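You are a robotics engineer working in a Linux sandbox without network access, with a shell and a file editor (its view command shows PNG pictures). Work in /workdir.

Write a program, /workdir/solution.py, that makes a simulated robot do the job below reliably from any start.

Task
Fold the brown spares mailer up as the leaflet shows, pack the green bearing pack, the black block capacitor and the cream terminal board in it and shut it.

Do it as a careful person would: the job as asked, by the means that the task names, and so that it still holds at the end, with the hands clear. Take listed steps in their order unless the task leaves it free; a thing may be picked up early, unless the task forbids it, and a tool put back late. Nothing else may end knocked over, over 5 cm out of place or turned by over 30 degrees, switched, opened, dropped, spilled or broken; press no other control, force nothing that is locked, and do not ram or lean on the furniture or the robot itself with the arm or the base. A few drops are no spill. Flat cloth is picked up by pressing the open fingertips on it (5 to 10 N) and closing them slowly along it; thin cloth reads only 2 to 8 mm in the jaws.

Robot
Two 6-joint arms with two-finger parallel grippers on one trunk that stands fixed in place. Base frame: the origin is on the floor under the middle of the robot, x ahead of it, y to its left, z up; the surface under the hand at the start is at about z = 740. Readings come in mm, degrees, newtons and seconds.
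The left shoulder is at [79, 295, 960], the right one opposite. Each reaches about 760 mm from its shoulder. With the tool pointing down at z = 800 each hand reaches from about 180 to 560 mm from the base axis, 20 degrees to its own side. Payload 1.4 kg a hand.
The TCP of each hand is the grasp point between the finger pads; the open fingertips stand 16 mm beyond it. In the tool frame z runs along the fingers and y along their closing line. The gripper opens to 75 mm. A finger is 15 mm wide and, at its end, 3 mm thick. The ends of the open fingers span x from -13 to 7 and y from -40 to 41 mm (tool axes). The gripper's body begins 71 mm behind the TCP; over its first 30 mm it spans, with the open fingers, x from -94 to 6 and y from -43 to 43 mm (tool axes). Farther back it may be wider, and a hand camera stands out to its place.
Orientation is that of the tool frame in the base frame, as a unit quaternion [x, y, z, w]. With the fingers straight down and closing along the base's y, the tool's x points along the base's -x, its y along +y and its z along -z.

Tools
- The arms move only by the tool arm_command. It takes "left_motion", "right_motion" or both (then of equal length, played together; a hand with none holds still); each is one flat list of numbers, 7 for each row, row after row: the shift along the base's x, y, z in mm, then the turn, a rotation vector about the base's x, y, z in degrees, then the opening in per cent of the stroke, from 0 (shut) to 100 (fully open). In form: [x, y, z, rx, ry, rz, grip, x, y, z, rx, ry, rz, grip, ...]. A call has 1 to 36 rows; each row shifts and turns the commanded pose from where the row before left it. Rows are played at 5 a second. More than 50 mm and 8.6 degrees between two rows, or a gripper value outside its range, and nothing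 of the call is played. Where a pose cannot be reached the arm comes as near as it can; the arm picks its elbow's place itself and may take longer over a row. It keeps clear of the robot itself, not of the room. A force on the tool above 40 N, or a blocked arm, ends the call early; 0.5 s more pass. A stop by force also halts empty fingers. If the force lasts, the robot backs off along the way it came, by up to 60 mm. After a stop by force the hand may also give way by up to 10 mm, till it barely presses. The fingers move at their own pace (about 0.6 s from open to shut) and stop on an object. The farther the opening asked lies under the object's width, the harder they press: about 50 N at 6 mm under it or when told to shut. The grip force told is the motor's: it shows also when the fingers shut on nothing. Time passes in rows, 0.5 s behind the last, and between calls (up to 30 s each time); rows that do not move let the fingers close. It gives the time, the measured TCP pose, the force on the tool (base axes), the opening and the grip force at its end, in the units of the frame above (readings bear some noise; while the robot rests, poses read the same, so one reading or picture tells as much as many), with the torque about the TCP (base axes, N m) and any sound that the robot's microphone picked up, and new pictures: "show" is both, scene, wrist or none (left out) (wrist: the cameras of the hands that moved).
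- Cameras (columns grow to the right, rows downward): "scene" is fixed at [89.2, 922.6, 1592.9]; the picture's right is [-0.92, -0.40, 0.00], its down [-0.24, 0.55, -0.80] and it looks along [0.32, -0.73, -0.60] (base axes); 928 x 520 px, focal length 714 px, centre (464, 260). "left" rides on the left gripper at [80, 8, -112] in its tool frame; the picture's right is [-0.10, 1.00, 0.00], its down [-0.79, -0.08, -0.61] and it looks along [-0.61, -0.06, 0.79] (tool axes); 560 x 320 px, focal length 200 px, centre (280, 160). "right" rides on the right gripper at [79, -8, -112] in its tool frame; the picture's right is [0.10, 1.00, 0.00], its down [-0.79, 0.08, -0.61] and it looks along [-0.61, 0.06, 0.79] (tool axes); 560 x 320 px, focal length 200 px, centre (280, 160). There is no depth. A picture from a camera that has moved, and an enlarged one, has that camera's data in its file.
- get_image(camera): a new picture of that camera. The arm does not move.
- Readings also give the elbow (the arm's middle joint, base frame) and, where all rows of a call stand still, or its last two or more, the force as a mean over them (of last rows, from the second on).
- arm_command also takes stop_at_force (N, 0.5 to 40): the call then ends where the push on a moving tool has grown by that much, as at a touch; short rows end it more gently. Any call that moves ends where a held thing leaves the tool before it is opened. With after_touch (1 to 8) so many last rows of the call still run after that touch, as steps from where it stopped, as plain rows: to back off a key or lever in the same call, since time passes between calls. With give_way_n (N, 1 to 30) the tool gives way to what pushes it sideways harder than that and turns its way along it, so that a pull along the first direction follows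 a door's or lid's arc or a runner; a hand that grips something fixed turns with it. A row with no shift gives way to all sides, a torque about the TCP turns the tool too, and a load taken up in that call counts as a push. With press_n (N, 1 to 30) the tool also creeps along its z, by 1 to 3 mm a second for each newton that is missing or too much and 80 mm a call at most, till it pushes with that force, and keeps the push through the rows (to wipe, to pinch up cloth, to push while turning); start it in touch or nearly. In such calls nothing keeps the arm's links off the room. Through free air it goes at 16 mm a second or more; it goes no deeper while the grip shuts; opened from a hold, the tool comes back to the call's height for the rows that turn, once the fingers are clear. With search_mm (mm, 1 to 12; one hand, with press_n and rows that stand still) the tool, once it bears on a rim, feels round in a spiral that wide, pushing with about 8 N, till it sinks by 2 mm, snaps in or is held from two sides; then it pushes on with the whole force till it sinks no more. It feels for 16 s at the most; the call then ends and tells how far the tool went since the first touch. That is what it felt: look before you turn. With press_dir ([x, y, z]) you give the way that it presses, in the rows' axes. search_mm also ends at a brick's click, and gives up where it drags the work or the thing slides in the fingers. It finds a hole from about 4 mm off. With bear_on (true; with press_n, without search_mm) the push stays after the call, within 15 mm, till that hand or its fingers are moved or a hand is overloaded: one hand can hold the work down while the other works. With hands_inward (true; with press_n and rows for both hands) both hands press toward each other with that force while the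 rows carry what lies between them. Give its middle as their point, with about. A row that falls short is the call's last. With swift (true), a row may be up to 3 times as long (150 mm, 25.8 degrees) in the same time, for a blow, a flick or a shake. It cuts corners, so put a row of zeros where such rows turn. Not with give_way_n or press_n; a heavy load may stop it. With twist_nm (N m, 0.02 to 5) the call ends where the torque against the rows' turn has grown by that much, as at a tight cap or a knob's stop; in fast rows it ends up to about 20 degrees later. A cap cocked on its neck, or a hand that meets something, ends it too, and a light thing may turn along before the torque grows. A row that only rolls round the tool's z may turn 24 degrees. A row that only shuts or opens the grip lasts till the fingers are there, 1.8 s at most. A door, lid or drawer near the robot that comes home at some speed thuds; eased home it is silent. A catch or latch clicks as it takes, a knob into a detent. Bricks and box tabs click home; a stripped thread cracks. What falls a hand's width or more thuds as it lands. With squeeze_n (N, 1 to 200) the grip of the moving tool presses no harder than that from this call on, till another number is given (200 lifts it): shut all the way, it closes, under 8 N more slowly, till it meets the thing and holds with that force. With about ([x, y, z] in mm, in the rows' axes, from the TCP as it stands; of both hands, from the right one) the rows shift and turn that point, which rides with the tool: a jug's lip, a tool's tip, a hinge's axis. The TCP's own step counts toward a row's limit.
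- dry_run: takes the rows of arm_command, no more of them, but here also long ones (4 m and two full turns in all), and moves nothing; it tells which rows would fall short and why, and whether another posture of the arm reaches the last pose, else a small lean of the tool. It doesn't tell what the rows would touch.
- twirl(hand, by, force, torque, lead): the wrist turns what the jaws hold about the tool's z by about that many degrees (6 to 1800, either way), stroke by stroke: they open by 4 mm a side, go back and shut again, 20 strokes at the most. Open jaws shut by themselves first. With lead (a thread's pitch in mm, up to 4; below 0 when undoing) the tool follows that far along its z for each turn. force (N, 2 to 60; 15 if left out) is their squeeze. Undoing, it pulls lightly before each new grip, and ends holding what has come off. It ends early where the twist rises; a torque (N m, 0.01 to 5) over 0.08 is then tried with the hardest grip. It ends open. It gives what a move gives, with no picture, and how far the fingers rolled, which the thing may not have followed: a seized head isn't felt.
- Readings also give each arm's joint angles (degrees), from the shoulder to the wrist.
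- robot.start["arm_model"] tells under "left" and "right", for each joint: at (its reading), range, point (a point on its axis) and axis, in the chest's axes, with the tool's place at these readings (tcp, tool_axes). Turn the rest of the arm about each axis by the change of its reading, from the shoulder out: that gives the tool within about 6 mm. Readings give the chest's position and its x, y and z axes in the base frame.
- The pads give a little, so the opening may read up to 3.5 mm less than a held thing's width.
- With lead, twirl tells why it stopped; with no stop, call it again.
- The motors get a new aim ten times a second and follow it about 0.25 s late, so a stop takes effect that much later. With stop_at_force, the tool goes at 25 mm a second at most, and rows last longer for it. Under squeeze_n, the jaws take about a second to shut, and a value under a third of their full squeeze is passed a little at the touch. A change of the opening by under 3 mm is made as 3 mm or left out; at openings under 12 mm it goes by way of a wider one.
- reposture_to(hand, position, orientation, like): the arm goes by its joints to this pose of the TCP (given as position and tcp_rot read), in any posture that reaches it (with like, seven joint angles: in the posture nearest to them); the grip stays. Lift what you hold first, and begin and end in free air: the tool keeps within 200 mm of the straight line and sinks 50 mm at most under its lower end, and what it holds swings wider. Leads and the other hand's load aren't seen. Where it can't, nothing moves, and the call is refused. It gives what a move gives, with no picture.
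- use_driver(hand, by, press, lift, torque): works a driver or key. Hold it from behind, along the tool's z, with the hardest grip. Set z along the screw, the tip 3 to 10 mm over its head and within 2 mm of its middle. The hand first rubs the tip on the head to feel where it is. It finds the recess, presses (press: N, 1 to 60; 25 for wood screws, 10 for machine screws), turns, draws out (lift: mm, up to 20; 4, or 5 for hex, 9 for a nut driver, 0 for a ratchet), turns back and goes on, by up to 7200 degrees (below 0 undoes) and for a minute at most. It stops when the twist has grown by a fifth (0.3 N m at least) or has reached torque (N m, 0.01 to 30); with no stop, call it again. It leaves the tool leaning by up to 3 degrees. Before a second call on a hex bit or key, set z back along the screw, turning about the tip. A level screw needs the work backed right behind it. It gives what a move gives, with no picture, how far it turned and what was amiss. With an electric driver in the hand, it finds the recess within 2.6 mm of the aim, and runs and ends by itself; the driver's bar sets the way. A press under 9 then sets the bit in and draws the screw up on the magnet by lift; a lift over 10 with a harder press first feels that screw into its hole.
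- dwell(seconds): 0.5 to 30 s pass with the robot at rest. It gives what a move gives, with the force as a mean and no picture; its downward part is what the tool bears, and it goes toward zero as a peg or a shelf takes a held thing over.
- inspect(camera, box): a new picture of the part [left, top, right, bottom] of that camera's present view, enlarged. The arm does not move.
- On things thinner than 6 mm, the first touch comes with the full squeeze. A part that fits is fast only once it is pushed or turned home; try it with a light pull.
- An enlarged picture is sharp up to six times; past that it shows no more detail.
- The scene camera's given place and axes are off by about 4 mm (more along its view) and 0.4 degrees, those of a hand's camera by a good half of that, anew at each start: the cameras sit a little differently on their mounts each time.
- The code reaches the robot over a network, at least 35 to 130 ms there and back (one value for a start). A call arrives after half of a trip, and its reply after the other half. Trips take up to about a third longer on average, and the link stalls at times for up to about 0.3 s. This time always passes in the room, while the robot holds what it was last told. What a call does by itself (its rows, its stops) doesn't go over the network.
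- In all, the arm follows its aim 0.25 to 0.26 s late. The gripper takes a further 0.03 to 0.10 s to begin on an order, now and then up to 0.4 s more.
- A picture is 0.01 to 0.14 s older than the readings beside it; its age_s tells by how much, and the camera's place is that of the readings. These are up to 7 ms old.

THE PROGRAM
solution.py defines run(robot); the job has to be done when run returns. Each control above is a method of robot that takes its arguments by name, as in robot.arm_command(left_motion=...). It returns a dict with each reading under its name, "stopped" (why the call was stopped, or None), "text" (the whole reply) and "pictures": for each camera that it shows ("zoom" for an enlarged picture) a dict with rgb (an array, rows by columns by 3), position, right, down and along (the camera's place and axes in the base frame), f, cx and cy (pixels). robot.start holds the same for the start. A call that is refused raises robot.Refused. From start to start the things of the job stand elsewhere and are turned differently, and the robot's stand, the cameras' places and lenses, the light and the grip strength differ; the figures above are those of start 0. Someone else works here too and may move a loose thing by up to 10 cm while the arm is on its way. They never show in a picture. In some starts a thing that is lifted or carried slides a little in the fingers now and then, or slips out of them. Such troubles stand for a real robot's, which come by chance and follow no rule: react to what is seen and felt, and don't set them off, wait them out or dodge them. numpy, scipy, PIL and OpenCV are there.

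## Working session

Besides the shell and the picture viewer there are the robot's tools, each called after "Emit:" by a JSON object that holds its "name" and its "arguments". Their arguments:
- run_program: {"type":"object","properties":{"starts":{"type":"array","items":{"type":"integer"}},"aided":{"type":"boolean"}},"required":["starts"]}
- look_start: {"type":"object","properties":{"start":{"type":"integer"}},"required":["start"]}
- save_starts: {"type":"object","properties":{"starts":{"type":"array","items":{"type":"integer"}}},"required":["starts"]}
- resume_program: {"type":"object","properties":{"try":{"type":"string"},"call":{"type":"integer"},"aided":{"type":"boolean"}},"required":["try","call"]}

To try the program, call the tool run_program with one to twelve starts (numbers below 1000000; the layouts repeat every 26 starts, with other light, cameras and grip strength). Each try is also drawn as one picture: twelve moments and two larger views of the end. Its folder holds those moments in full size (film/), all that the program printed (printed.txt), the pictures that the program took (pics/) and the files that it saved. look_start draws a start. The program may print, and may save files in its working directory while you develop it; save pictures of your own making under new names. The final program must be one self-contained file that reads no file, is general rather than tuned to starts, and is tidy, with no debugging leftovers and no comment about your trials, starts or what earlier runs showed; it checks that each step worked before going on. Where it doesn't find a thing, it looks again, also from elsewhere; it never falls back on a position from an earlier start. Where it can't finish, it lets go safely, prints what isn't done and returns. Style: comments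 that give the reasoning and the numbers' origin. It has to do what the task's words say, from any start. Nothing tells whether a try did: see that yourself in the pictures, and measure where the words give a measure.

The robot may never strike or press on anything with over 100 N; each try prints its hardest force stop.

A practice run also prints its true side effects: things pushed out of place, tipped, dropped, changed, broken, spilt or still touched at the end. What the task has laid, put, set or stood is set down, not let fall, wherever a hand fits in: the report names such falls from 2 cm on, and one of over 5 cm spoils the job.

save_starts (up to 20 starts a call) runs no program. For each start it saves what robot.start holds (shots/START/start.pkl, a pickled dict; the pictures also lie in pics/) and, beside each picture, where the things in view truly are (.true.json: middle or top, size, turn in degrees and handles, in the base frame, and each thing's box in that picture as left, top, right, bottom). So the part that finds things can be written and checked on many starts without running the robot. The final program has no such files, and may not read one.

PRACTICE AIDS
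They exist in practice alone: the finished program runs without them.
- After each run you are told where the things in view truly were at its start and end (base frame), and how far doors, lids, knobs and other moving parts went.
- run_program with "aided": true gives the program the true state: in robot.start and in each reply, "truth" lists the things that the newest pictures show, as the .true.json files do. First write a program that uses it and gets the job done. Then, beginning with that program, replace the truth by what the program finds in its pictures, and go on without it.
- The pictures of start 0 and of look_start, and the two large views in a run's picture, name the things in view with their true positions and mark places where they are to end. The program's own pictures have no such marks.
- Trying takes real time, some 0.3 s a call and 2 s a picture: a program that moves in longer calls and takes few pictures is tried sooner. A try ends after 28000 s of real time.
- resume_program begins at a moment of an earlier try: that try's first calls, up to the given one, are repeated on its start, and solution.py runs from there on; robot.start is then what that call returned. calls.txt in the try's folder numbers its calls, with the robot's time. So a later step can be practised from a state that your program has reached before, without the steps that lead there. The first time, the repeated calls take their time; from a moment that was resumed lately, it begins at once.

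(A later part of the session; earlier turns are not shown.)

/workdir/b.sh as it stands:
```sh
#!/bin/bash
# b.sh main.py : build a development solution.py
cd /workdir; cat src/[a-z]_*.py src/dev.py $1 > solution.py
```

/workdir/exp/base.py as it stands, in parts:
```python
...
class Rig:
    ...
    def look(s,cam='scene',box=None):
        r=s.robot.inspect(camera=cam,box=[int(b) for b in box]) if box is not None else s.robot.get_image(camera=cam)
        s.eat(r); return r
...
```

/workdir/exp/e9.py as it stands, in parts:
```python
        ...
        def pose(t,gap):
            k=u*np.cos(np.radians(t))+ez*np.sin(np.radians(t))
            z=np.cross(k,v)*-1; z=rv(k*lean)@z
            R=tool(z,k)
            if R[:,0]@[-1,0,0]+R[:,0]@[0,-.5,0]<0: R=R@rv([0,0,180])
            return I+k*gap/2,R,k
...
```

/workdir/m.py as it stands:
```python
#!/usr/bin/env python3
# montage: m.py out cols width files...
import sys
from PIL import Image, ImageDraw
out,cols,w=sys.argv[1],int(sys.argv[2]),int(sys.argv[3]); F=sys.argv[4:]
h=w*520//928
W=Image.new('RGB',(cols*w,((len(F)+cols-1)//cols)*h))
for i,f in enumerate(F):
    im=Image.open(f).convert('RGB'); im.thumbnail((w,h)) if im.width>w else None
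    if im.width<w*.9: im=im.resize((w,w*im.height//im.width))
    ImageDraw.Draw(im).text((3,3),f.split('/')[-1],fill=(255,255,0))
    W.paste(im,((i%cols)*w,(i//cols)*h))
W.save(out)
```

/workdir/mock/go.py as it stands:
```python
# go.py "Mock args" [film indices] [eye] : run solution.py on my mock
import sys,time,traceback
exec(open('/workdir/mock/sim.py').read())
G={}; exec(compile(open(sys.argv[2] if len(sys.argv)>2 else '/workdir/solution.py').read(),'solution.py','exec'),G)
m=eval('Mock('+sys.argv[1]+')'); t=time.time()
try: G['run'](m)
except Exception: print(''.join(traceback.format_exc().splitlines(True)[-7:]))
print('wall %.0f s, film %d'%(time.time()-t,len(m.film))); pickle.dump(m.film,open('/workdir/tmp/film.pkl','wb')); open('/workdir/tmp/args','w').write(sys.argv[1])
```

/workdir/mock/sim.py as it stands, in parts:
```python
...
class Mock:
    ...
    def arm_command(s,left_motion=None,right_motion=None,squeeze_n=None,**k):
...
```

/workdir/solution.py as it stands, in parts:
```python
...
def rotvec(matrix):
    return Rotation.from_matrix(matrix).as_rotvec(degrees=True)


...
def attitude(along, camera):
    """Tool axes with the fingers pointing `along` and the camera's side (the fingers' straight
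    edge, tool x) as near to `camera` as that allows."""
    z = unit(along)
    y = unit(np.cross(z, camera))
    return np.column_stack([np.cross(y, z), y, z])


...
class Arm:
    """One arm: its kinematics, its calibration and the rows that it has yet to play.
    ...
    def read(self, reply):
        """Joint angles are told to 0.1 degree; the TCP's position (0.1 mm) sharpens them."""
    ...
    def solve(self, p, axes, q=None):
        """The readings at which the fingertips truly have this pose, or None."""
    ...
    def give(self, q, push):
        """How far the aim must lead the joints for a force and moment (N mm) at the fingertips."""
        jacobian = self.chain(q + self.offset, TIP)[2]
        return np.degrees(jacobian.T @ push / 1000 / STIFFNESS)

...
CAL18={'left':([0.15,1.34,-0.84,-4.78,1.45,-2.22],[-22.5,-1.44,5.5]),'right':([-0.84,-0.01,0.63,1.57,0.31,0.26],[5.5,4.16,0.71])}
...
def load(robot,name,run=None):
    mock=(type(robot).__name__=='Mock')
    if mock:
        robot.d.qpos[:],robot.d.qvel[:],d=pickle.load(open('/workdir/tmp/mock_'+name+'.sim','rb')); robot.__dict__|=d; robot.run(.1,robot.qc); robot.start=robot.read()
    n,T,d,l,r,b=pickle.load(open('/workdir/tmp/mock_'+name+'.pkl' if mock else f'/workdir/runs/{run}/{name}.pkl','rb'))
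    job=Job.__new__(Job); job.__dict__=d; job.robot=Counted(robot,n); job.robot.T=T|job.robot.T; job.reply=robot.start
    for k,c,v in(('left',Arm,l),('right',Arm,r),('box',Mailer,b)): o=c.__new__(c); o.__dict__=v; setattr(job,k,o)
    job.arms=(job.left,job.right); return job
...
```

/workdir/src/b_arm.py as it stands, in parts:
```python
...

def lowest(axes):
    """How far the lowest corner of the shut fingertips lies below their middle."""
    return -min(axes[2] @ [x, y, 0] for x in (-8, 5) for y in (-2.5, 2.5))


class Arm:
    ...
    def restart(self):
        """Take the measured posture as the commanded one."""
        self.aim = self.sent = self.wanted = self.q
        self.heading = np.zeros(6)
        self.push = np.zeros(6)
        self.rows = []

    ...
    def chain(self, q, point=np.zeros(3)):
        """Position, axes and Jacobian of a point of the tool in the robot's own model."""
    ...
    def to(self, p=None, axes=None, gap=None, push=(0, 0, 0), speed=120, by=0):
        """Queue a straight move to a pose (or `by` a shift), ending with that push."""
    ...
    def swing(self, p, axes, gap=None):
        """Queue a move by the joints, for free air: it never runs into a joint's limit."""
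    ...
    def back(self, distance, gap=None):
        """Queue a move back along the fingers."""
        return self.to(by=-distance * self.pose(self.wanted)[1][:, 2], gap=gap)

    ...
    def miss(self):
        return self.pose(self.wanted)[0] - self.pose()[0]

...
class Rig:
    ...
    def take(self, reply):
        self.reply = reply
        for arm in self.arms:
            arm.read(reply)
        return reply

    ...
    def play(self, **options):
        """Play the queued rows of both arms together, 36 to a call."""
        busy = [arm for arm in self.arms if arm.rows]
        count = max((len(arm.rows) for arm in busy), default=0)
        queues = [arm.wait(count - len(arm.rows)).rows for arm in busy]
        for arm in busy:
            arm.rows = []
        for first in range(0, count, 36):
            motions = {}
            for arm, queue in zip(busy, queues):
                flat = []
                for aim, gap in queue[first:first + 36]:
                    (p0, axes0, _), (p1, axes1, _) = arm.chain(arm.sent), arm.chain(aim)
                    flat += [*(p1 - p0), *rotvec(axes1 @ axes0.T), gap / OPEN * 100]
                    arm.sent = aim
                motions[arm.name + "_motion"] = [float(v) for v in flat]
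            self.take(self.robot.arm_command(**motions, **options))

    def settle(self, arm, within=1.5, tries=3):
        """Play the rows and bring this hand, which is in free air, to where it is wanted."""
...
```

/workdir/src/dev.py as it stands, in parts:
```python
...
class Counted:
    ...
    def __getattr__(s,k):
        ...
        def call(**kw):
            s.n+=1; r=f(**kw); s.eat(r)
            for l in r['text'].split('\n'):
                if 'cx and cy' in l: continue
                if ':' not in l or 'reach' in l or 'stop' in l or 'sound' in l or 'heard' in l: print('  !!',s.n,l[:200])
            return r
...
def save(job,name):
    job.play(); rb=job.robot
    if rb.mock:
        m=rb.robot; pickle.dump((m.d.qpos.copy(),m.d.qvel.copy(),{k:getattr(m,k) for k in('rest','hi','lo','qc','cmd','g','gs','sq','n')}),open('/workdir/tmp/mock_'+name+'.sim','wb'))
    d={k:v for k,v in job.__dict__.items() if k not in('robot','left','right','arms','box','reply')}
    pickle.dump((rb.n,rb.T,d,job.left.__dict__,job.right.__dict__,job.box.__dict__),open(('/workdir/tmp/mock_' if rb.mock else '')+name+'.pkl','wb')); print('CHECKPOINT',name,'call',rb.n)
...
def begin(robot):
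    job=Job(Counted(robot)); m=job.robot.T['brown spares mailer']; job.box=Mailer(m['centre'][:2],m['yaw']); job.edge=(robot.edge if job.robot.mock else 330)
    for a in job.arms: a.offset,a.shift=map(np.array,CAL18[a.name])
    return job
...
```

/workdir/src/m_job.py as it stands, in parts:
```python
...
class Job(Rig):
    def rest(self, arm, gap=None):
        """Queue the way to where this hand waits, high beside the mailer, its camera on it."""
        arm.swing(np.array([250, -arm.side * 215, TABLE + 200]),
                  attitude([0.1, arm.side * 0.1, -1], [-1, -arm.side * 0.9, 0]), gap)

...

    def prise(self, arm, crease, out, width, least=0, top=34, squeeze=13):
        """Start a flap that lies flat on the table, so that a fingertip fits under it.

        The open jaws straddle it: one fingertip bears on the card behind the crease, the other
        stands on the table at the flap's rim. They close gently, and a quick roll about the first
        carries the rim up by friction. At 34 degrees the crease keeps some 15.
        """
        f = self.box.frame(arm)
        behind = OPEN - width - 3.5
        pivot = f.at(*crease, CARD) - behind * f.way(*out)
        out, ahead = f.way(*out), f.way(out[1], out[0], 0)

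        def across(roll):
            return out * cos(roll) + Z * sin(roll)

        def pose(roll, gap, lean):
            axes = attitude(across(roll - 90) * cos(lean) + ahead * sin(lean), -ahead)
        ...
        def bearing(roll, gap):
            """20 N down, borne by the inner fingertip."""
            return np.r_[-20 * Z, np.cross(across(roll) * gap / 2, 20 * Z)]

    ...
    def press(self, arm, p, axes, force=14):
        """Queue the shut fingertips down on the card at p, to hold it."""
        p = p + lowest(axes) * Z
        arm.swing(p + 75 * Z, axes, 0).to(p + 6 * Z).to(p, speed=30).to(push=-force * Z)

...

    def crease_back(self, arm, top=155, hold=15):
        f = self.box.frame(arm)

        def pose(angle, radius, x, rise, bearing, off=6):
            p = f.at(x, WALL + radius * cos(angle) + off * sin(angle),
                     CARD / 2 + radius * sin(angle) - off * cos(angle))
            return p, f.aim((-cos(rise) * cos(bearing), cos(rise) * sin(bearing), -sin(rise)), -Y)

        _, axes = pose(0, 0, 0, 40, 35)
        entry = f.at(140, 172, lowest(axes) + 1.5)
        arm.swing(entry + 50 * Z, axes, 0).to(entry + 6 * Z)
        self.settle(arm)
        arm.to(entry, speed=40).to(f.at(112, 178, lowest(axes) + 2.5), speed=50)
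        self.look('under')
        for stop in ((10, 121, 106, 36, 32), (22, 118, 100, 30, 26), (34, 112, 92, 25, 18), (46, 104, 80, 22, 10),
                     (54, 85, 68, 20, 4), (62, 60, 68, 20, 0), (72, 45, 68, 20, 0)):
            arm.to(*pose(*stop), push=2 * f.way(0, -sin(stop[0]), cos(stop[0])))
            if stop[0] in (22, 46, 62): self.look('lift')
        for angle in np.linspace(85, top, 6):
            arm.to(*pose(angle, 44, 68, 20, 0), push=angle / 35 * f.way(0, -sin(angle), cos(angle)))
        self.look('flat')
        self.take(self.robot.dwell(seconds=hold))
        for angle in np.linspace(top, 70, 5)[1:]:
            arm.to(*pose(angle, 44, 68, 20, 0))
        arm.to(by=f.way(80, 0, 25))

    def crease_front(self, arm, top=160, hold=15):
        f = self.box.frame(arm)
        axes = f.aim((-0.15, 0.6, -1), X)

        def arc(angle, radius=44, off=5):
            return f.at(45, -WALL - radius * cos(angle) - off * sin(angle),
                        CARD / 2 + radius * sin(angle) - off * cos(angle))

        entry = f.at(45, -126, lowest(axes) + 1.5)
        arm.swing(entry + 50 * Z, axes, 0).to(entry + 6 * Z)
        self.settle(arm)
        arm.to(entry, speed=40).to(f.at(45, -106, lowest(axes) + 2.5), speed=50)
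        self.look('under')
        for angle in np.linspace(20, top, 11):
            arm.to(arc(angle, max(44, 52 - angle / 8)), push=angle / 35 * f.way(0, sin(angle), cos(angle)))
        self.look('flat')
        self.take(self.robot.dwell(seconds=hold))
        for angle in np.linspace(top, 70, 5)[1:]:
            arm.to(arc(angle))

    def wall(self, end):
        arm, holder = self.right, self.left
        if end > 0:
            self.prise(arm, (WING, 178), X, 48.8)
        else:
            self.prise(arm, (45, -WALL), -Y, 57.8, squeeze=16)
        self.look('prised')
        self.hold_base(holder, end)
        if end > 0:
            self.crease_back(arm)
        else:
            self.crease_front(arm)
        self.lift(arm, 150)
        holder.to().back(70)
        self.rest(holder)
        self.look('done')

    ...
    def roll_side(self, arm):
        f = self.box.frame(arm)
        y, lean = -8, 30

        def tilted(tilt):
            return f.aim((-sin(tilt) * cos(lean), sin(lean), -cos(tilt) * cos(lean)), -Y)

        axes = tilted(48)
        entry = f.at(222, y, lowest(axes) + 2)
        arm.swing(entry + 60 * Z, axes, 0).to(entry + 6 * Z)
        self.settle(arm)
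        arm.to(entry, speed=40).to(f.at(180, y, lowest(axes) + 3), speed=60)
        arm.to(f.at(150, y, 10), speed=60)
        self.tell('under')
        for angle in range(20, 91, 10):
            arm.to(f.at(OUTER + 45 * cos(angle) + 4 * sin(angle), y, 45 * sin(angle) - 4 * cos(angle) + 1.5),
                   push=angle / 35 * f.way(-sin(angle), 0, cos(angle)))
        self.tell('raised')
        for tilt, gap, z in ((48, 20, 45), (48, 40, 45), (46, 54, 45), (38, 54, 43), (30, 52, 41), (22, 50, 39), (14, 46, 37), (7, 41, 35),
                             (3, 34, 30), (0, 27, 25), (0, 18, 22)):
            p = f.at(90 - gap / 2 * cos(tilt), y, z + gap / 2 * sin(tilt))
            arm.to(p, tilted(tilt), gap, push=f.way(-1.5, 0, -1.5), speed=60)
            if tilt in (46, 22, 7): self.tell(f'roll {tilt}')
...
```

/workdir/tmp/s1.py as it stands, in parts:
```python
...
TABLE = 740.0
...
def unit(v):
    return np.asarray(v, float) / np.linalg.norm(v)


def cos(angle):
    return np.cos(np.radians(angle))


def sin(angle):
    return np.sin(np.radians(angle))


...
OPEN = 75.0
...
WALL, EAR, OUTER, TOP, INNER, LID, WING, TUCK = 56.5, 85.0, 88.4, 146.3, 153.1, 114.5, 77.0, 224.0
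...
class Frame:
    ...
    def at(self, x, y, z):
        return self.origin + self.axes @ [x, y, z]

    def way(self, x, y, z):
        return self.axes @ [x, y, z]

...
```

Emit:
{"name": "run_program", "arguments": {"starts": [18], "aided": true}}

```text
start 18: the program ran to its end; ended at 100 s after 45 calls; force stops 0; side effects: none; picture: runs/028_start18/film.png
truly, at the start (base frame, mm): brown spares mailer middle [469.0, -72.0, 741.0], turned -87.0 degrees; green bearing pack middle [523.0, 262.0, 749.0], turned -70.0 degrees; brown spares mailer inside top [473.0, -72.0, 743.0], turned -87.0 degrees; black block capacitor middle [696.0, 104.0, 750.0], turned 13.0 degrees; cream terminal board middle [407.0, -386.0, 751.0], turned -152.0 degrees; brown spares mailer right front ear middle [391.0, -186.0, 741.0], turned to -0.0 degrees (shut 90.0, open 0.0); brown spares mailer front wall middle [384.0, -76.0, 741.0], turned to 0.0 degrees (shut 90.0, open 0.0); brown spares mailer right outer wall middle [475.0, -189.0, 741.0], turned to -0.0 degrees (shut 90.0, open 0.0); brown spares mailer left front ear middle [380.0, 33.0, 741.0], turned to -0.0 degrees (shut 90.0, open 0.0); brown spares mailer right wall top middle [477.0, -222.0, 741.0], turned to 0.0 degrees (shut 90.0, open 0.0); brown spares mailer right inner wall middle [478.0, -254.0, 741.0], turned to 0.0 degrees (shut 90.0, open 0.0); brown spares mailer left outer wall middle [463.0, 45.0, 741.0], turned to -0.0 degrees (shut 90.0, open 0.0); brown spares mailer right back ear middle [559.0, -178.0, 741.0], turned to 0.0 degrees (shut 90.0, open 0.0); brown spares mailer back wall middle [555.0, -68.0, 741.0], turned to -0.0 degrees (shut 90.0, open 0.0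); brown spares mailer left wall top middle [462.0, 78.0, 741.0], turned to 0.0 degrees (shut 90.0, open 0.0); brown spares mailer left inner wall middle [460.0, 109.0, 741.0], turned to 0.0 degrees (shut 90.0, open 0.0)
truly, at the end (base frame, mm): brown spares mailer middle [407.0, -6.0, 742.0], turned -88.0 degrees; green bearing pack middle [523.0, 263.0, 749.0], turned -70.0 degrees; brown spares mailer inside top [411.0, -6.0, 743.0], turned -88.0 degrees; black block capacitor middle [697.0, 124.0, 750.0], turned -4.0 degrees; cream terminal board middle [407.0, -386.0, 751.0], turned -152.0 degrees; brown spares mailer right lid wing middle [581.0, -98.0, 742.0], turned to 1.0 degrees (shut 90.0, open 0.0); brown spares mailer right back ear middle [495.0, -113.0, 742.0], turned to 0.1 degrees (shut 90.0, open 0.0); brown spares mailer lid middle [577.0, 0.0, 742.0], turned to -0.0 degrees (shut 90.0, open 0.0); brown spares mailer tuck flap middle [657.0, 3.0, 742.0], turned to 0.1 degrees (shut 90.0, open 0.0); brown spares mailer back wall middle [493.0, -3.0, 742.0], turned to 0.0 degrees (shut 90.0, open 0.0); brown spares mailer left front ear middle [319.0, 101.0, 742.0], turned to 0.3 degrees (shut 90.0, open 0.0); brown spares mailer right outer wall middle [412.0, -123.0, 742.0], turned to 0.0 degrees (shut 90.0, open 0.0); brown spares mailer right wall top middle [413.0, -156.0, 742.0], turned to 0.1 degrees (shut 90.0, open 0.0); brown spares mailer left inner wall middle [401.0, 176.0, 742.0], turned to 0.1 degrees (shut 90.0, open 0.0); brown spares mailer right inner wall middle [414.0, -187.0, 742.0], turned to 0.1 degrees (shut 90.0, open 0.0); brown spares mailer left wall top middle [402.0, 144.0, 742.0], turned to -0.1 degrees (shut 90.0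, open 0.0)
truly, parts that move: brown spares mailer right front ear turns from 90 (shut) to 0 (open) degrees: -0 at the start, -0 to 0.1 on the way, 0 at the end; brown spares mailer front wall turns from 90 (shut) to 0 (open) degrees: 0 at the start, 0 to 0 on the way, 0 at the end; brown spares mailer right outer wall turns from 90 (shut) to 0 (open) degrees: -0 at the start, -0 to -0 on the way, 0 at the end; brown spares mailer left front ear turns from 90 (shut) to 0 (open) degrees: -0 at the start, -0 to 0.3 on the way, 0.3 at the end; brown spares mailer right wall top turns from 90 (shut) to 0 (open) degrees: 0 at the start, 0 to 0.1 on the way, 0.1 at the end; brown spares mailer right inner wall turns from 90 (shut) to 0 (open) degrees: 0 at the start, 0 to 0.1 on the way, 0.1 at the end; brown spares mailer left outer wall turns from 90 (shut) to 0 (open) degrees: -0 at the start, -0 to -0 on the way, 0 at the end; brown spares mailer right back ear turns from 90 (shut) to 0 (open) degrees: 0 at the start, 0 to 0.1 on the way, 0.1 at the end
[start] c1 t0 box(469,-72,-87,tilt0) 
   push right (137.3+80j) 5 -> 429 43 -93
[] c5 t12 box(440,45,-93,tilt0) 
   push left (-137.3+80j) 5 -> 412 -31 -89
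[] c9 t23 box(421,-30,-92,tilt0) 
   push right (137.3+80j) 5 -> 412 -1 -93
[] c13 t33 box(415,-6,-92,tilt0) 
   push left (-165+53.3j) 5 -> 409 -6 -89
[] c16 t42 box(409,-8,-89,tilt0) 
[placed] c18 t44 box(409,-8,-89,tilt0) 
CHECKPOINT placed call 18
lean 35
  !! 23 stops so far: 1
  !! 23 stopped in row 9 (right hand): the arm was blocked (hand on something outside); the commanded pose is now the measured one
  !! 24 stops so far: 1
gap 61.2 miss [-1.4  1.  -2.5]
  !! 25 stops so far: 1
[rolled] c26 t58 box(407,-6,-88,tilt0) 
gap 46.2
  !! 27 right hand out of reach, approached as far as the arm can: row 8 (row 8: the arm is stretched; short by 12.0 mm and 2.0 degrees)
  !! 27 stops so far: 1
[prised] c28 t61 box(407,-6,-88,tilt0) 
  !! 29 stops so far: 1
  !! 30 stops so far: 1
  !! 31 stops so far: 1
  !! 32 stops so far: 1
  !! 33 stops so far: 1
[under] c34 t73 box(407,-6,-88,tilt0) 
  !! 35 stops so far: 1
[lift] c36 t74 box(407,-6,-88,tilt0) 
  !! 37 stops so far: 1
[lift] c38 t76 box(407,-6,-88,tilt0) 
  !! 39 stops so far: 1
[lift] c40 t78 box(407,-6,-88,tilt0) 
  !! 41 stops so far: 1
[flat] c42 t80 box(407,-6,-88,tilt0) 
  !! 43 stops so far: 1
  !! 44 stops so far: 1
[done] c45 t100 box(407,-6,-88,tilt0) 
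CHECKPOINT back call 45
```

```bash
cd /workdir; sed -n 20,28p runs/028_start18/calls.txt | cut -c1-400; ./m.py tmp/m.png 3 460 runs/028_start18/z018.png runs/028_start18/z026.png runs/028_start18/z034.png runs/028_start18/z038.png runs/028_start18/z042.png runs/028_start18/z045.png; python3 -c "
from PIL import Image; print(Image.open('runs/028_start18/z018.png').size)"; grep -rn "blocked" runs/*/printed.txt | cut -c1-200 | head
```

```text
20 49.1 s arm_command
21 50.0 s arm_command
22 51.0 s arm_command
23 53.9 s arm_command
24 55.4 s arm_command
25 57.6 s arm_command
26 57.8 s inspect
27 60.8 s arm_command
28 60.9 s inspect
(928, 520)
runs/028_start18/printed.txt:14:  !! 23 stopped in row 9 (right hand): the arm was blocked (hand on something outside); the commanded pose is now the measured one
```

View /workdir/tmp/m.png

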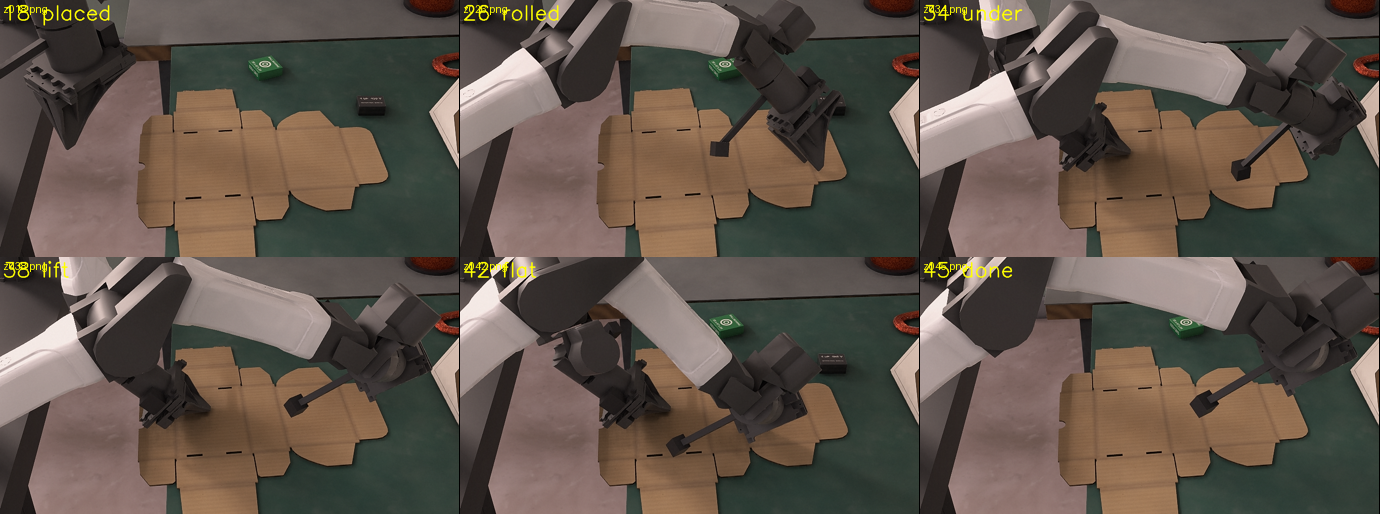

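```bash
cd /workdir; cat > tmp/q.py <<'E'
import pickle,sys
exec(open('/workdir/solution.py').read())
st=pickle.load(open('/workdir/shots/18/start.pkl','rb')); a=Arm(st,'right'); a.offset,a.shift=map(np.array,CAL18['right'])
for p,al in (((587,-92,743),(.57,0,-.82)),((560,-180,743),(.2,0,-.98)),((470,-250,743),(0,0,-1)),((400,-20,743),(.5,0,-.8))):
    ax=attitude(al,-X); q=a.solve(np.array(p,float),ax)
    for F in (14,17,20):
        g=a.give(q,np.r_[0,0,-F,0,0,0.]); print(p,F,g,a.pose(q+g)[0]-p,np.linalg.norm(rotvec(a.pose(q+g)[1]@ax.T)).round(1))
E
python3 tmp/q.py; grep -n "kp\|force\|def " exp/e9.py | head -30; grep -n "N \|miss" runs/021_start18/printed.txt | head -10 | cut -c1-200
```

```text
(587, -92, 743) 14 [ 0.   5.4  3.2  8.1 -1.9 -0. ] [-76.5 -27.8 -72.6] 16.9
(587, -92, 743) 17 [ 0.   6.6  3.9  9.9 -2.3 -0. ] [-94.2 -34.4 -85. ] 20.5
(587, -92, 743) 20 [ 0.   7.7  4.6 11.6 -2.7 -0. ] [-112.2  -41.1  -96.3] 24.1
(560, -180, 743) 14 [ 0.   4.9  2.5  0.6  0.1 -0. ] [-37.7  -9.1 -49.8] 8.0
(560, -180, 743) 17 [ 0.   5.9  3.   0.8  0.1 -0. ] [-46.5 -11.2 -59.7] 9.8
(560, -180, 743) 20 [ 0.   7.   3.6  0.9  0.2 -0. ] [-55.4 -13.4 -69.3] 11.5
(470, -250, 743) 14 [ 0.   3.9  1.8 -3.5  0.4  0. ] [-12.1  -2.4 -34. ] 2.2
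(470, -250, 743) 17 [ 0.   4.7  2.2 -4.3  0.4  0. ] [-15.1  -2.9 -41.1] 2.6
(470, -250, 743) 20 [ 0.   5.5  2.5 -5.   0.5  0. ] [-18.2  -3.5 -48.2] 3.1
(400, -20, 743) 14 [ 0.   4.1  2.5  5.8 -3.1 -0. ] [-50.2 -36.5 -43.1] 12.8
(400, -20, 743) 17 [ 0.   5.   3.   7.  -3.7 -0. ] [-61.4 -44.8 -50.5] 15.5
(400, -20, 743) 20 [ 0.   5.9  3.6  8.2 -4.4 -0. ] [-72.8 -53.3 -57.3] 18.2
1:def run(robot):
5:    def L(tag):
7:    def prise(hinge,u,w,lean,top=34,N=20,sq=13):
10:        def pose(t,gap):
25:        g.path(h,pts,turn=40); g.show('t%d'%t,h); print('grip',g.r[h+'_grip_force']); L('')
```

```bash
cd /workdir; python3 - <<'E'
s=open('src/b_arm.py').read()
s=s.replace("""            self.take(self.robot.arm_command(**motions, **options))
""","""            reply = self.take(self.robot.arm_command(**motions, **options))
            if reply["stopped"]:
                for arm in busy:
                    arm.restart()
                raise Stopped(reply["stopped"])
""")
s=s.replace("""def lowest(axes):""","""class Stopped(Stuck):
    pass


def lowest(axes):""")
open('src/b_arm.py','w').write(s)
s=open('src/m_job.py').read()
s=s.replace("top=34, squeeze=13):","top=34, squeeze=13, force=20):")
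s=s.replace("np.r_[-20 * Z, np.cross(across(roll) * gap / 2, 20 * Z)]","np.r_[-force * Z, np.cross(across(roll) * gap / 2, force * Z)]")
s=s.replace("self.prise(arm, (WING, 178), X, 48.8)","self.prise(arm, (WING, 174), X, 48.8, top=28, squeeze=10, force=14)")
open('src/m_job.py','w').write(s)
d=open('src/dev.py').read()
d=d.replace("if 'cx and cy' in l: continue","if 'cx and cy' in l or 'stops so far' in l: continue")
open('src/dev.py','w').write(d)
E
cat > t/a.py <<'E'
def run(robot):
    job=load(robot,'placed','028_start18'); a=job.right; h=job.left
    job.press(h,np.array([400,60,743.]),attitude((.3,-.3,-1),-X),10); job.play(); print('left miss',h.miss())
    for p,al in (((587,-92,743),(.57,0,-.82)),((560,-100,743),(.3,.1,-.95)),((420,-170,743),(0,0,-1))):
        job.press(a,np.array(p,float),attitude(al,-X),8); job.play()
        try:
            for F in range(10,36,2):
                a.to(push=-F*Z); g=a.aim-a.q; d=a.chain(a.aim)[0]-a.chain(a.q)[0]; job.play(); msg=(F,g,d,job.reply['right_wrist_force'])
        except Stopped as e: print('STOP',F,g,d,np.linalg.norm(d).round(),'last ok',msg,'left F',job.reply['left_wrist_force'])
        else: print('never',msg); a.to()
        a.to(by=40*Z); job.play(); print('after',a.miss(),a.aim-a.q,'left',h.aim-h.q)
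    h.to().back(60); job.rest(h); job.play(); print('left',h.aim-h.q)
    job.look()
    job.wall(1); save(job,'back')
E
./b.sh t/a.py
```

```text
(no output)
```

Emit:
{"name": "resume_program", "arguments": {"try": "028_start18", "call": 18, "aided": true}}

```text
start 18: the program crashed; ended at 116 s after 52 calls; force stops 1, the hardest at 40 N; side effects: sp box is still touched; picture: runs/029_start18/film.png
truly, at the start (base frame, mm): brown spares mailer middle [469.0, -72.0, 741.0], turned -87.0 degrees; green bearing pack middle [523.0, 262.0, 749.0], turned -70.0 degrees; brown spares mailer inside top [473.0, -72.0, 743.0], turned -87.0 degrees; black block capacitor middle [696.0, 104.0, 750.0], turned 13.0 degrees; cream terminal board middle [407.0, -386.0, 751.0], turned -152.0 degrees; brown spares mailer right front ear middle [391.0, -186.0, 741.0], turned to -0.0 degrees (shut 90.0, open 0.0); brown spares mailer front wall middle [384.0, -76.0, 741.0], turned to 0.0 degrees (shut 90.0, open 0.0); brown spares mailer right outer wall middle [475.0, -189.0, 741.0], turned to -0.0 degrees (shut 90.0, open 0.0); brown spares mailer left front ear middle [380.0, 33.0, 741.0], turned to -0.0 degrees (shut 90.0, open 0.0); brown spares mailer right wall top middle [477.0, -222.0, 741.0], turned to 0.0 degrees (shut 90.0, open 0.0); brown spares mailer right inner wall middle [478.0, -254.0, 741.0], turned to 0.0 degrees (shut 90.0, open 0.0); brown spares mailer left outer wall middle [463.0, 45.0, 741.0], turned to -0.0 degrees (shut 90.0, open 0.0); brown spares mailer right back ear middle [559.0, -178.0, 741.0], turned to 0.0 degrees (shut 90.0, open 0.0); brown spares mailer back wall middle [555.0, -68.0, 741.0], turned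 to -0.0 degrees (shut 90.0, open 0.0); brown spares mailer left wall top middle [462.0, 78.0, 741.0], turned to 0.0 degrees (shut 90.0, open 0.0); brown spares mailer left inner wall middle [460.0, 109.0, 741.0], turned to 0.0 degrees (shut 90.0, open 0.0)
truly, at the end (base frame, mm): brown spares mailer middle [407.0, -6.0, 741.0], turned -88.0 degrees; green bearing pack middle [523.0, 263.0, 749.0], turned -70.0 degrees; brown spares mailer inside top [411.0, -6.0, 743.0], turned -88.0 degrees; black block capacitor middle [697.0, 124.0, 750.0], turned -4.0 degrees; cream terminal board middle [407.0, -386.0, 751.0], turned -152.0 degrees; brown spares mailer right lid wing middle [581.0, -97.0, 748.0], turned to 16.2 degrees (shut 90.0, open 0.0); brown spares mailer front wall middle [322.0, -9.0, 742.0], turned to 0.0 degrees (shut 90.0, open 0.0); brown spares mailer right back ear middle [495.0, -113.0, 742.0], turned to 0.2 degrees (shut 90.0, open 0.0); brown spares mailer back wall middle [493.0, -3.0, 741.0], turned to -0.0 degrees (shut 90.0, open 0.0); brown spares mailer left outer wall middle [403.0, 111.0, 742.0], turned to 0.1 degrees (shut 90.0, open 0.0); brown spares mailer left front ear middle [319.0, 101.0, 742.0], turned to 0.3 degrees (shut 90.0, open 0.0); brown spares mailer left back ear middle [487.0, 107.0, 742.0], turned to 0.1 degrees (shut 90.0, open 0.0); brown spares mailer left wall top middle [402.0, 144.0, 742.0], turned to -0.1 degrees (shut 90.0, open 0.0); brown spares mailer right outer wall middle [412.0, -124.0, 742.0], turned to 0.1 degrees (shut 90.0, open 0.0); brown spares mailer lid middle [577.0, 0.0, 742.0], turned to 0.1 degrees (shut 90.0, open 0.0); brown spares mailer right front ear middle [327.0, -119.0, 742.0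], turned to 0.1 degrees (shut 90.0, open 0.0)
truly, parts that move: brown spares mailer right front ear turns from 90 (shut) to 0 (open) degrees: -0 at the start, -0 to 0.1 on the way, 0.1 at the end; brown spares mailer front wall turns from 90 (shut) to 0 (open) degrees: 0 at the start, 0 to 0 on the way, 0 at the end; brown spares mailer right outer wall turns from 90 (shut) to 0 (open) degrees: -0 at the start, -0.1 to 0.1 on the way, 0.1 at the end; brown spares mailer left front ear turns from 90 (shut) to 0 (open) degrees: -0 at the start, -0 to 0.3 on the way, 0.3 at the end; brown spares mailer right wall top turns from 90 (shut) to 0 (open) degrees: 0 at the start, -1 to 0.1 on the way, -1 at the end; brown spares mailer right inner wall turns from 90 (shut) to 0 (open) degrees: 0 at the start, 0 to 1.2 on the way, 0.9 at the end; brown spares mailer left outer wall turns from 90 (shut) to 0 (open) degrees: -0 at the start, -0 to 0.1 on the way, 0.1 at the end; brown spares mailer right back ear turns from 90 (shut) to 0 (open) degrees: 0 at the start, 0 to 0.2 on the way, 0.2 at the end
left miss [ 7.  -2.6  2.5]
  !! 26 stopped in row 1 (right hand): the arm was blocked (hand on something outside); the commanded pose is now the measured one
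STOP 20 [-0.6  8.5  5.3  9.4 -1.8  0.2] [-102.1  -47.2 -102.7] 152.0 last ok (18, array([-0.5,  7.8,  4.9,  8.2, -1.6,  0.3]), array([-91.2, -42.6, -96.1]), [-3.6, -0.2, 21.4]) left F [0.0, 0.3, 2.3]
after [3.  1.2 5.7] [-0.  -1.7 -1.7  1.5  0.   0.1] left [ 0.3  4.1  2.3  1.1  2.2 -0.2]
  !! 37 stopped in row 1 (right hand): the arm was blocked (hand on something outside); the commanded pose is now the measured one
STOP 26 [-0.1  9.3  6.3  1.9  2.7  0.1] [-80.9 -39.4 -97.4] 133.0 last ok (24, array([-0. ,  9.1,  5.5,  1.8,  2.5,  0.2]), array([-74.6, -36.1, -94.8]), [0.8, 0.9, 28.6]) left F [0.3, 0.6, 0.4]
after [ 5.4  2.7 16.8] [ 0.1 -2.9 -2.1  2.   0.1  0.1] left [ 0.3  4.2  2.3  1.1  2.2 -0.2]
never (34, array([ -0.3,   7.8,   4.9, -11.2,   2.9,  -0.3]), array([-17.4, -16.8, -68.5]), [1.2, 1.8, 38.8])
after [2.  3.4 9.4] [-0.  -2.5 -1.7  2.1  0.3 -0.2] left [ 0.3  4.2  2.3  1.1  2.2 -0.2]
left [ 3.3 -5.9 11.8 -3.   6.9  1.4]
[] c55 t91 box(409,-8,-89,tilt0) 
lean 30
gap 66.5 miss [0.  2.9 4.8]
[rolled] c63 t103 box(408,-7,-88,tilt0) RLW15
gap 48.3
[prised] c65 t106 box(407,-7,-89,tilt0) 
  !! 70 stopped in row 4 (right hand): the force on the tool passed its limit at 40 N (the readings are from after the stop); the commanded pose is now the measured one
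Traceback (most recent call last):
  File "solution.py", line 772, in run
    job.wall(1); save(job,'back')
    ~~~~~~~~^^^
  File "solution.py", line 612, in wall
    self.crease_back(arm)
    ~~~~~~~~~~~~~~~~^^^^^
  File "solution.py", line 570, in crease_back
    self.look('under')
    ~~~~~~~~~^^^^^^^^^
  File "solution.py", line 728, in truth_look
    job.play()
    ~~~~~~~~^^
  File "solution.py", line 300, in play
    raise Stopped(reply["stopped"])
<run_path>.Stopped: stopped in row 4 (right hand): the force on the tool passed its limit at 40 N (the readings are from after the stop); the commanded pose is now the measured one
```

```bash
cd /workdir; ls runs/029_start18 runs/029_start18/film; ./m.py tmp/m.png 2 640 runs/029_start18/z063.png runs/029_start18/z065.png $(ls runs/029_start18/film/* | tail -2)
```

```text
runs/029_start18:
calls.txt
film
film.png
pics
printed.txt
solution.py
z055.png
z063.png
z065.png

runs/029_start18/film:
00_0s.png
01_12s.png
02_23s.png
03_28s.png
04_42s.png
05_53s.png
06_65s.png
07_76s.png
08_88s.png
09_94s.png
10_106s.png
11_116s.png
```

View /workdir/tmp/m.png

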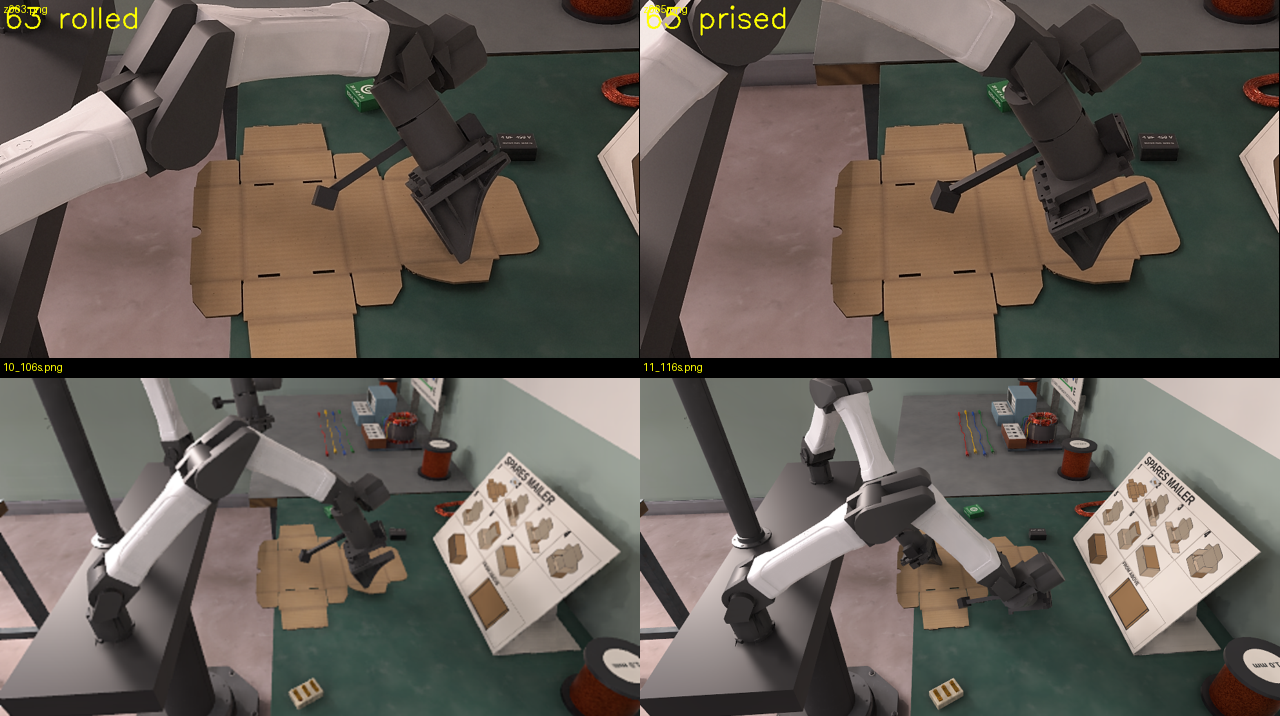

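```bash
cd /workdir; python3 - <<'E'
s=open('src/b_arm.py').read()
s=s.replace("""                for arm in busy:
                    arm.restart()""","""                for arm in self.arms:
                    arm.restart()""")
open('src/b_arm.py','w').write(s)
s=open('src/m_job.py').read()
s=s.replace('''    def crease_back(self''','''    def slip_under(self, arm, entry, inside, axes):
        """Slide the shut fingertips under a prised flap, from `entry` on the table to `inside`.

        A tilted finger that is pushed along the table digs in, so it feels the table first and
        then keeps 3 to 5 mm above it.
        """
        level = lowest(axes) * Z
        arm.swing(entry + level + 55 * Z, axes, 0).to(entry + level + 7 * Z)
        self.settle(arm, 2.5)
        arm.to(entry + level - Z, speed=40).to(push=-4 * Z)
        self.play()
        level = (arm.pose()[0][2] + 0.7 - TABLE) * Z    # 4 N bend the arm by 0.7 mm unseen
        print('table', level[2] - lowest(axes))
        arm.to(entry + level + 3 * Z)
        self.settle(arm, 1.2)
        print('hover miss', arm.miss())
        arm.to(inside + level + 5 * Z, speed=50)
        self.look('under')
        print('under miss', arm.miss())

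    def crease_back(self''')
a=s.index("        _, axes = pose(0, 0, 0, 40, 35)"); b=s.index("        for stop in ((10")
s=s[:a]+"        self.slip_under(arm, f.at(138, 172, 0), f.at(112, 178, 0), pose(0, 0, 0, 40, 35)[1])\n"+s[b:]
a=s.index("        entry = f.at(45, -126"); b=s.index("        for angle in np.linspace(20, top, 11)")
s=s[:a]+"        self.slip_under(arm, f.at(45, -125, 0), f.at(45, -106, 0), axes)\n"+s[b:]
a=s.index("        axes = tilted(48)"); b=s.index("        for angle in range(20, 91, 10)")
s=s[:a]+"""        self.slip_under(arm, f.at(222, y, 0), f.at(192, y, 0), tilted(48))
        arm.to(f.at(172, y, 22), speed=60).to(f.at(150, y, 20), speed=60)
"""+s[b:]
s=s.replace("(10, 121, 106, 36, 32)","(12, 121, 106, 36, 32)")
open('src/m_job.py','w').write(s)
E
cat > t/a.py <<'E'
def run(robot):
    job=load(robot,'placed','028_start18')
    job.wall(1); save(job,'back'); job.wall(-1); save(job,'walls')
E
./b.sh t/a.py
```

```text
(no output)
```

Emit:
{"name": "resume_program", "arguments": {"try": "028_start18", "call": 18, "aided": true}}

```text
start 18: the program ran to its end; ended at 147 s after 48 calls; force stops 0; side effects: none; picture: runs/030_start18/film.png
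truly, at the start (base frame, mm): brown spares mailer middle [469.0, -72.0, 741.0], turned -87.0 degrees; green bearing pack middle [523.0, 262.0, 749.0], turned -70.0 degrees; brown spares mailer inside top [473.0, -72.0, 743.0], turned -87.0 degrees; black block capacitor middle [696.0, 104.0, 750.0], turned 13.0 degrees; cream terminal board middle [407.0, -386.0, 751.0], turned -152.0 degrees; brown spares mailer right front ear middle [391.0, -186.0, 741.0], turned to -0.0 degrees (shut 90.0, open 0.0); brown spares mailer front wall middle [384.0, -76.0, 741.0], turned to 0.0 degrees (shut 90.0, open 0.0); brown spares mailer right outer wall middle [475.0, -189.0, 741.0], turned to -0.0 degrees (shut 90.0, open 0.0); brown spares mailer left front ear middle [380.0, 33.0, 741.0], turned to -0.0 degrees (shut 90.0, open 0.0); brown spares mailer right wall top middle [477.0, -222.0, 741.0], turned to 0.0 degrees (shut 90.0, open 0.0); brown spares mailer right inner wall middle [478.0, -254.0, 741.0], turned to 0.0 degrees (shut 90.0, open 0.0); brown spares mailer left outer wall middle [463.0, 45.0, 741.0], turned to -0.0 degrees (shut 90.0, open 0.0); brown spares mailer right back ear middle [559.0, -178.0, 741.0], turned to 0.0 degrees (shut 90.0, open 0.0); brown spares mailer back wall middle [555.0, -68.0, 741.0], turned to -0.0 degrees (shut 90.0, open 0.0); brown spares mailer left wall top middle [462.0, 78.0, 741.0], turned to 0.0 degrees (shut 90.0, open 0.0); brown spares mailer left inner wall middle [460.0, 109.0, 741.0], turned to 0.0 degrees (shut 90.0, open 0.0)
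truly, at the end (base frame, mm): brown spares mailer middle [434.0, -6.0, 741.0], turned -76.0 degrees; green bearing pack middle [523.0, 263.0, 749.0], turned -70.0 degrees; brown spares mailer inside top [437.0, -5.0, 743.0], turned -76.0 degrees; black block capacitor middle [704.0, 135.0, 750.0], turned -25.0 degrees; cream terminal board middle [407.0, -386.0, 751.0], turned -152.0 degrees; brown spares mailer front wall middle [351.0, -26.0, 746.0], turned to 9.7 degrees (shut 90.0, open 0.0); brown spares mailer right front ear middle [379.0, -133.0, 747.0], turned to 1.0 degrees (shut 90.0, open 0.0); brown spares mailer left front ear middle [326.0, 80.0, 747.0], turned to 0.9 degrees (shut 90.0, open 0.0); brown spares mailer right outer wall middle [462.0, -120.0, 742.0], turned to 0.0 degrees (shut 90.0, open 0.0); brown spares mailer right wall top middle [470.0, -151.0, 742.0], turned to -0.0 degrees (shut 90.0, open 0.0); brown spares mailer left outer wall middle [405.0, 108.0, 742.0], turned to 0.5 degrees (shut 90.0, open 0.0); brown spares mailer right inner wall middle [477.0, -182.0, 742.0], turned to 0.1 degrees (shut 90.0, open 0.0); brown spares mailer back wall middle [517.0, 15.0, 742.0], turned to 0.0 degrees (shut 90.0, open 0.0); brown spares mailer left inner wall middle [390.0, 170.0, 742.0], turned to 0.0 degrees (shut 90.0, open 0.0); brown spares mailer left wall top middle [397.0, 139.0, 742.0], turned to -0.2 degrees (shut 90.0, open 0.0); brown spares mailer right back ear middle [542.0, -92.0, 742.0], turned to 0.3 degrees (shut 90.0, open 0.0)
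truly, parts that move: brown spares mailer right front ear turns from 90 (shut) to 0 (open) degrees: -0 at the start, -0 to 1.9 on the way, 1 at the end; brown spares mailer front wall turns from 90 (shut) to 0 (open) degrees: 0 at the start, -8.8 to 9.7 on the way, 9.7 at the end; brown spares mailer right outer wall turns from 90 (shut) to 0 (open) degrees: -0 at the start, -0.2 to 0.2 on the way, 0 at the end; brown spares mailer left front ear turns from 90 (shut) to 0 (open) degrees: -0 at the start, -0 to 0.9 on the way, 0.9 at the end; brown spares mailer right wall top turns from 90 (shut) to 0 (open) degrees: 0 at the start, -0.1 to 0.1 on the way, -0 at the end; brown spares mailer right inner wall turns from 90 (shut) to 0 (open) degrees: 0 at the start, 0 to 0.1 on the way, 0.1 at the end; brown spares mailer left outer wall turns from 90 (shut) to 0 (open) degrees: -0 at the start, -0 to 0.8 on the way, 0.5 at the end; brown spares mailer right back ear turns from 90 (shut) to 0 (open) degrees: 0 at the start, 0 to 0.3 on the way, 0.3 at the end
lean 30
gap 69.6 miss [2.1 1.4 3.8]
[rolled] c26 t57 box(408,-7,-88,tilt0) RLW15
gap 46.5
[prised] c28 t61 box(408,-7,-88,tilt0) 
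table -1.8880500011141144
hover miss [-0.1 -1.1  0.2]
[under] c34 t70 box(408,-7,-88,tilt0) RLW18
under miss [-0.7  8.3  1.5]
[lift] c36 t72 box(408,-7,-88,tilt0) BW6 lid3 RLW43
[lift] c38 t74 box(408,-7,-88,tilt0) BW0 lid-1 RLW33
[lift] c40 t75 box(408,-7,-88,tilt0) 
[flat] c42 t78 box(408,-7,-88,tilt0) 
[done] c45 t98 box(408,-7,-88,tilt0) 
CHECKPOINT back call 45
lean 5
gap 65.5 miss [-2.5 -3.4  1.1]
[rolled] c50 t109 box(408,-7,-88,tilt0) 
gap 44.4
[prised] c52 t113 box(408,-7,-88,tilt0) 
table -7.239983704890042
hover miss [0.9 1.5 0.3]
[under] c61 t124 box(408,-7,-88,tilt0) 
under miss [8.7 1.6 4. ]
[flat] c63 t127 box(431,-6,-77,tilt0) 
[done] c66 t147 box(434,-6,-76,tilt0) FW10
CHECKPOINT walls call 66
```

```bash
cd /workdir; python3 - <<'E'
s=open('src/m_job.py').read()
s=s.replace("behind = OPEN - width - 3.5","behind = OPEN - width - 7")
s=s.replace("""        level = (arm.pose()[0][2] + 0.7 - TABLE) * Z    # 4 N bend the arm by 0.7 mm unseen
""","""        felt = arm.pose()[0][2] + 0.7 - TABLE      # 4 N bend the arm by 0.7 mm unseen
        print('felt', felt - level[2])
        if felt > level[2] - 5:                    # else the entry lies beyond the table's edge
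            level = felt * Z
""").replace("        print('table', level[2] - lowest(axes))\n","")
s=s.replace("arm.to(inside + level + 5 * Z, speed=50)","arm.to(inside + level + 5 * Z, speed=50, push=1.5 * unit(inside - entry))")
a=s.index("        self.slip_under(arm, f.at(138, 172, 0)"); b=s.index("        for angle in np.linspace(85, top, 6)")
s=s[:a]+"""        self.slip_under(arm, f.at(138, 170, 0), f.at(102, 176, 0), pose(0, 0, 0, 35, 32)[1])
        for stop in ((12, 119, 102, 33, 30), (24, 117, 102, 30, 26), (36, 115, 102, 27, 20), (48, 113, 102, 24, 14)):
            arm.to(*pose(*stop), push=1.5 * f.way(0, -sin(stop[0]), cos(stop[0])))
        self.look('lift')
        arm.to(*pose(30, 105, 104, 25, 18)).to(*pose(14, 85, 104, 25, 15))
        self.look('down')
        arm.to(*pose(16, 80, 62, 25, 12))
        self.look('in')
        for stop in ((30, 66, 62, 22, 6), (45, 50, 66, 20, 2), (65, 44, 68, 20, 0)):
            arm.to(*pose(*stop), push=2 * f.way(0, -sin(stop[0]), cos(stop[0])))
        self.look('lift')
"""+s[b:]
s=s.replace("self.prise(arm, (45, -WALL), -Y, 57.8, squeeze=16)","self.prise(arm, (45, -WALL), -Y, 57.8, squeeze=13, force=18)")
open('src/m_job.py','w').write(s)
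E
./b.sh t/a.py; cat > t/c.py <<'E'
def run(robot):
    job=begin(robot); job.wall(1); save(job,'back'); job.wall(-1); save(job,'walls')
E
cat src/[a-z]_*.py src/dev.py t/c.py > tmp/s1.py;  OMP_NUM_THREADS=1 timeout 500 python3 mock/go.py "blank=(408,-7,-88),edge=330" tmp/s1.py
```

```text
lean 30
gap 63.7 miss [ 0.5 -1.2 -0.5]
[rolled] c4 t9 box(407,-5,-88,tilt0) RLW6
      f36 hits: lid/Rtip 28, Rlid wing/Rtip 16, Rtip/table 17
gap 44.6
[prised] c5 t12 box(407,-5,-88,tilt0) 
      f50 hits: lid/Rtip 18
felt 0.3547379820190715
hover miss [ 0.5  0.1 -0.3]
[under] c9 t21 box(408,-3,-86,tilt0) RLW-0
      f88 hits: base/Ltip 24, Rlid wing/Rtip 16, Rtip/table 4
under miss [-3.5 17.2  4.7]
[lift] c10 t22 box(408,-3,-86,tilt0) RLW6
      f95 hits: base/Ltip 15, Rlid wing/Rtip 6
[down] c11 t24 box(408,-3,-86,tilt0) 
      f101 hits: base/Ltip 14
[in] c12 t25 box(408,-3,-86,tilt0) 
      f104 hits: base/Ltip 15
[lift] c13 t26 box(408,-3,-86,tilt0) 
      f109 hits: base/Ltip 15
[flat] c14 t28 box(408,-3,-86,tilt0) 
      f116 hits: base/Ltip 15, Rbody/Rinner wall 10
[done] c16 t47 box(408,-3,-86,tilt0) 
      f135 hits: base/Ltip 15, Rbody/Rinner wall 8
CHECKPOINT back call 16
lean 5
gap 66.9 miss [-3.2  0.4  0.8]
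[rolled] c20 t56 box(412,-2,-85,tilt0) FW36
      f178 hits: base/Rtip 50, front wall/Rtip 37
gap 54.2
[prised] c21 t60 box(413,-2,-85,tilt0) FW11
      f193 hits: front wall/Rtip 32
felt -7.383364618689702
hover miss [0.4 0.1 0.2]
[under] c27 t68 box(413,-2,-85,tilt0) FW5
      f226 hits: base/Ltip 15, front wall/Rtip 4
under miss [ 9.4 -1.3  4.6]
[flat] c28 t71 box(419,-1,-84,tilt0) FW140 LFE-7 RFE-7
      f238 hits: base/Ltip 30, front wall/Rtip 15
[done] c30 t89 box(419,-1,-84,tilt0) FW74 LFE-1 RFE-1
      f256 hits: base/Ltip 16, front wall/Rtip 15
CHECKPOINT walls call 30
wall 79 s, film 257
```

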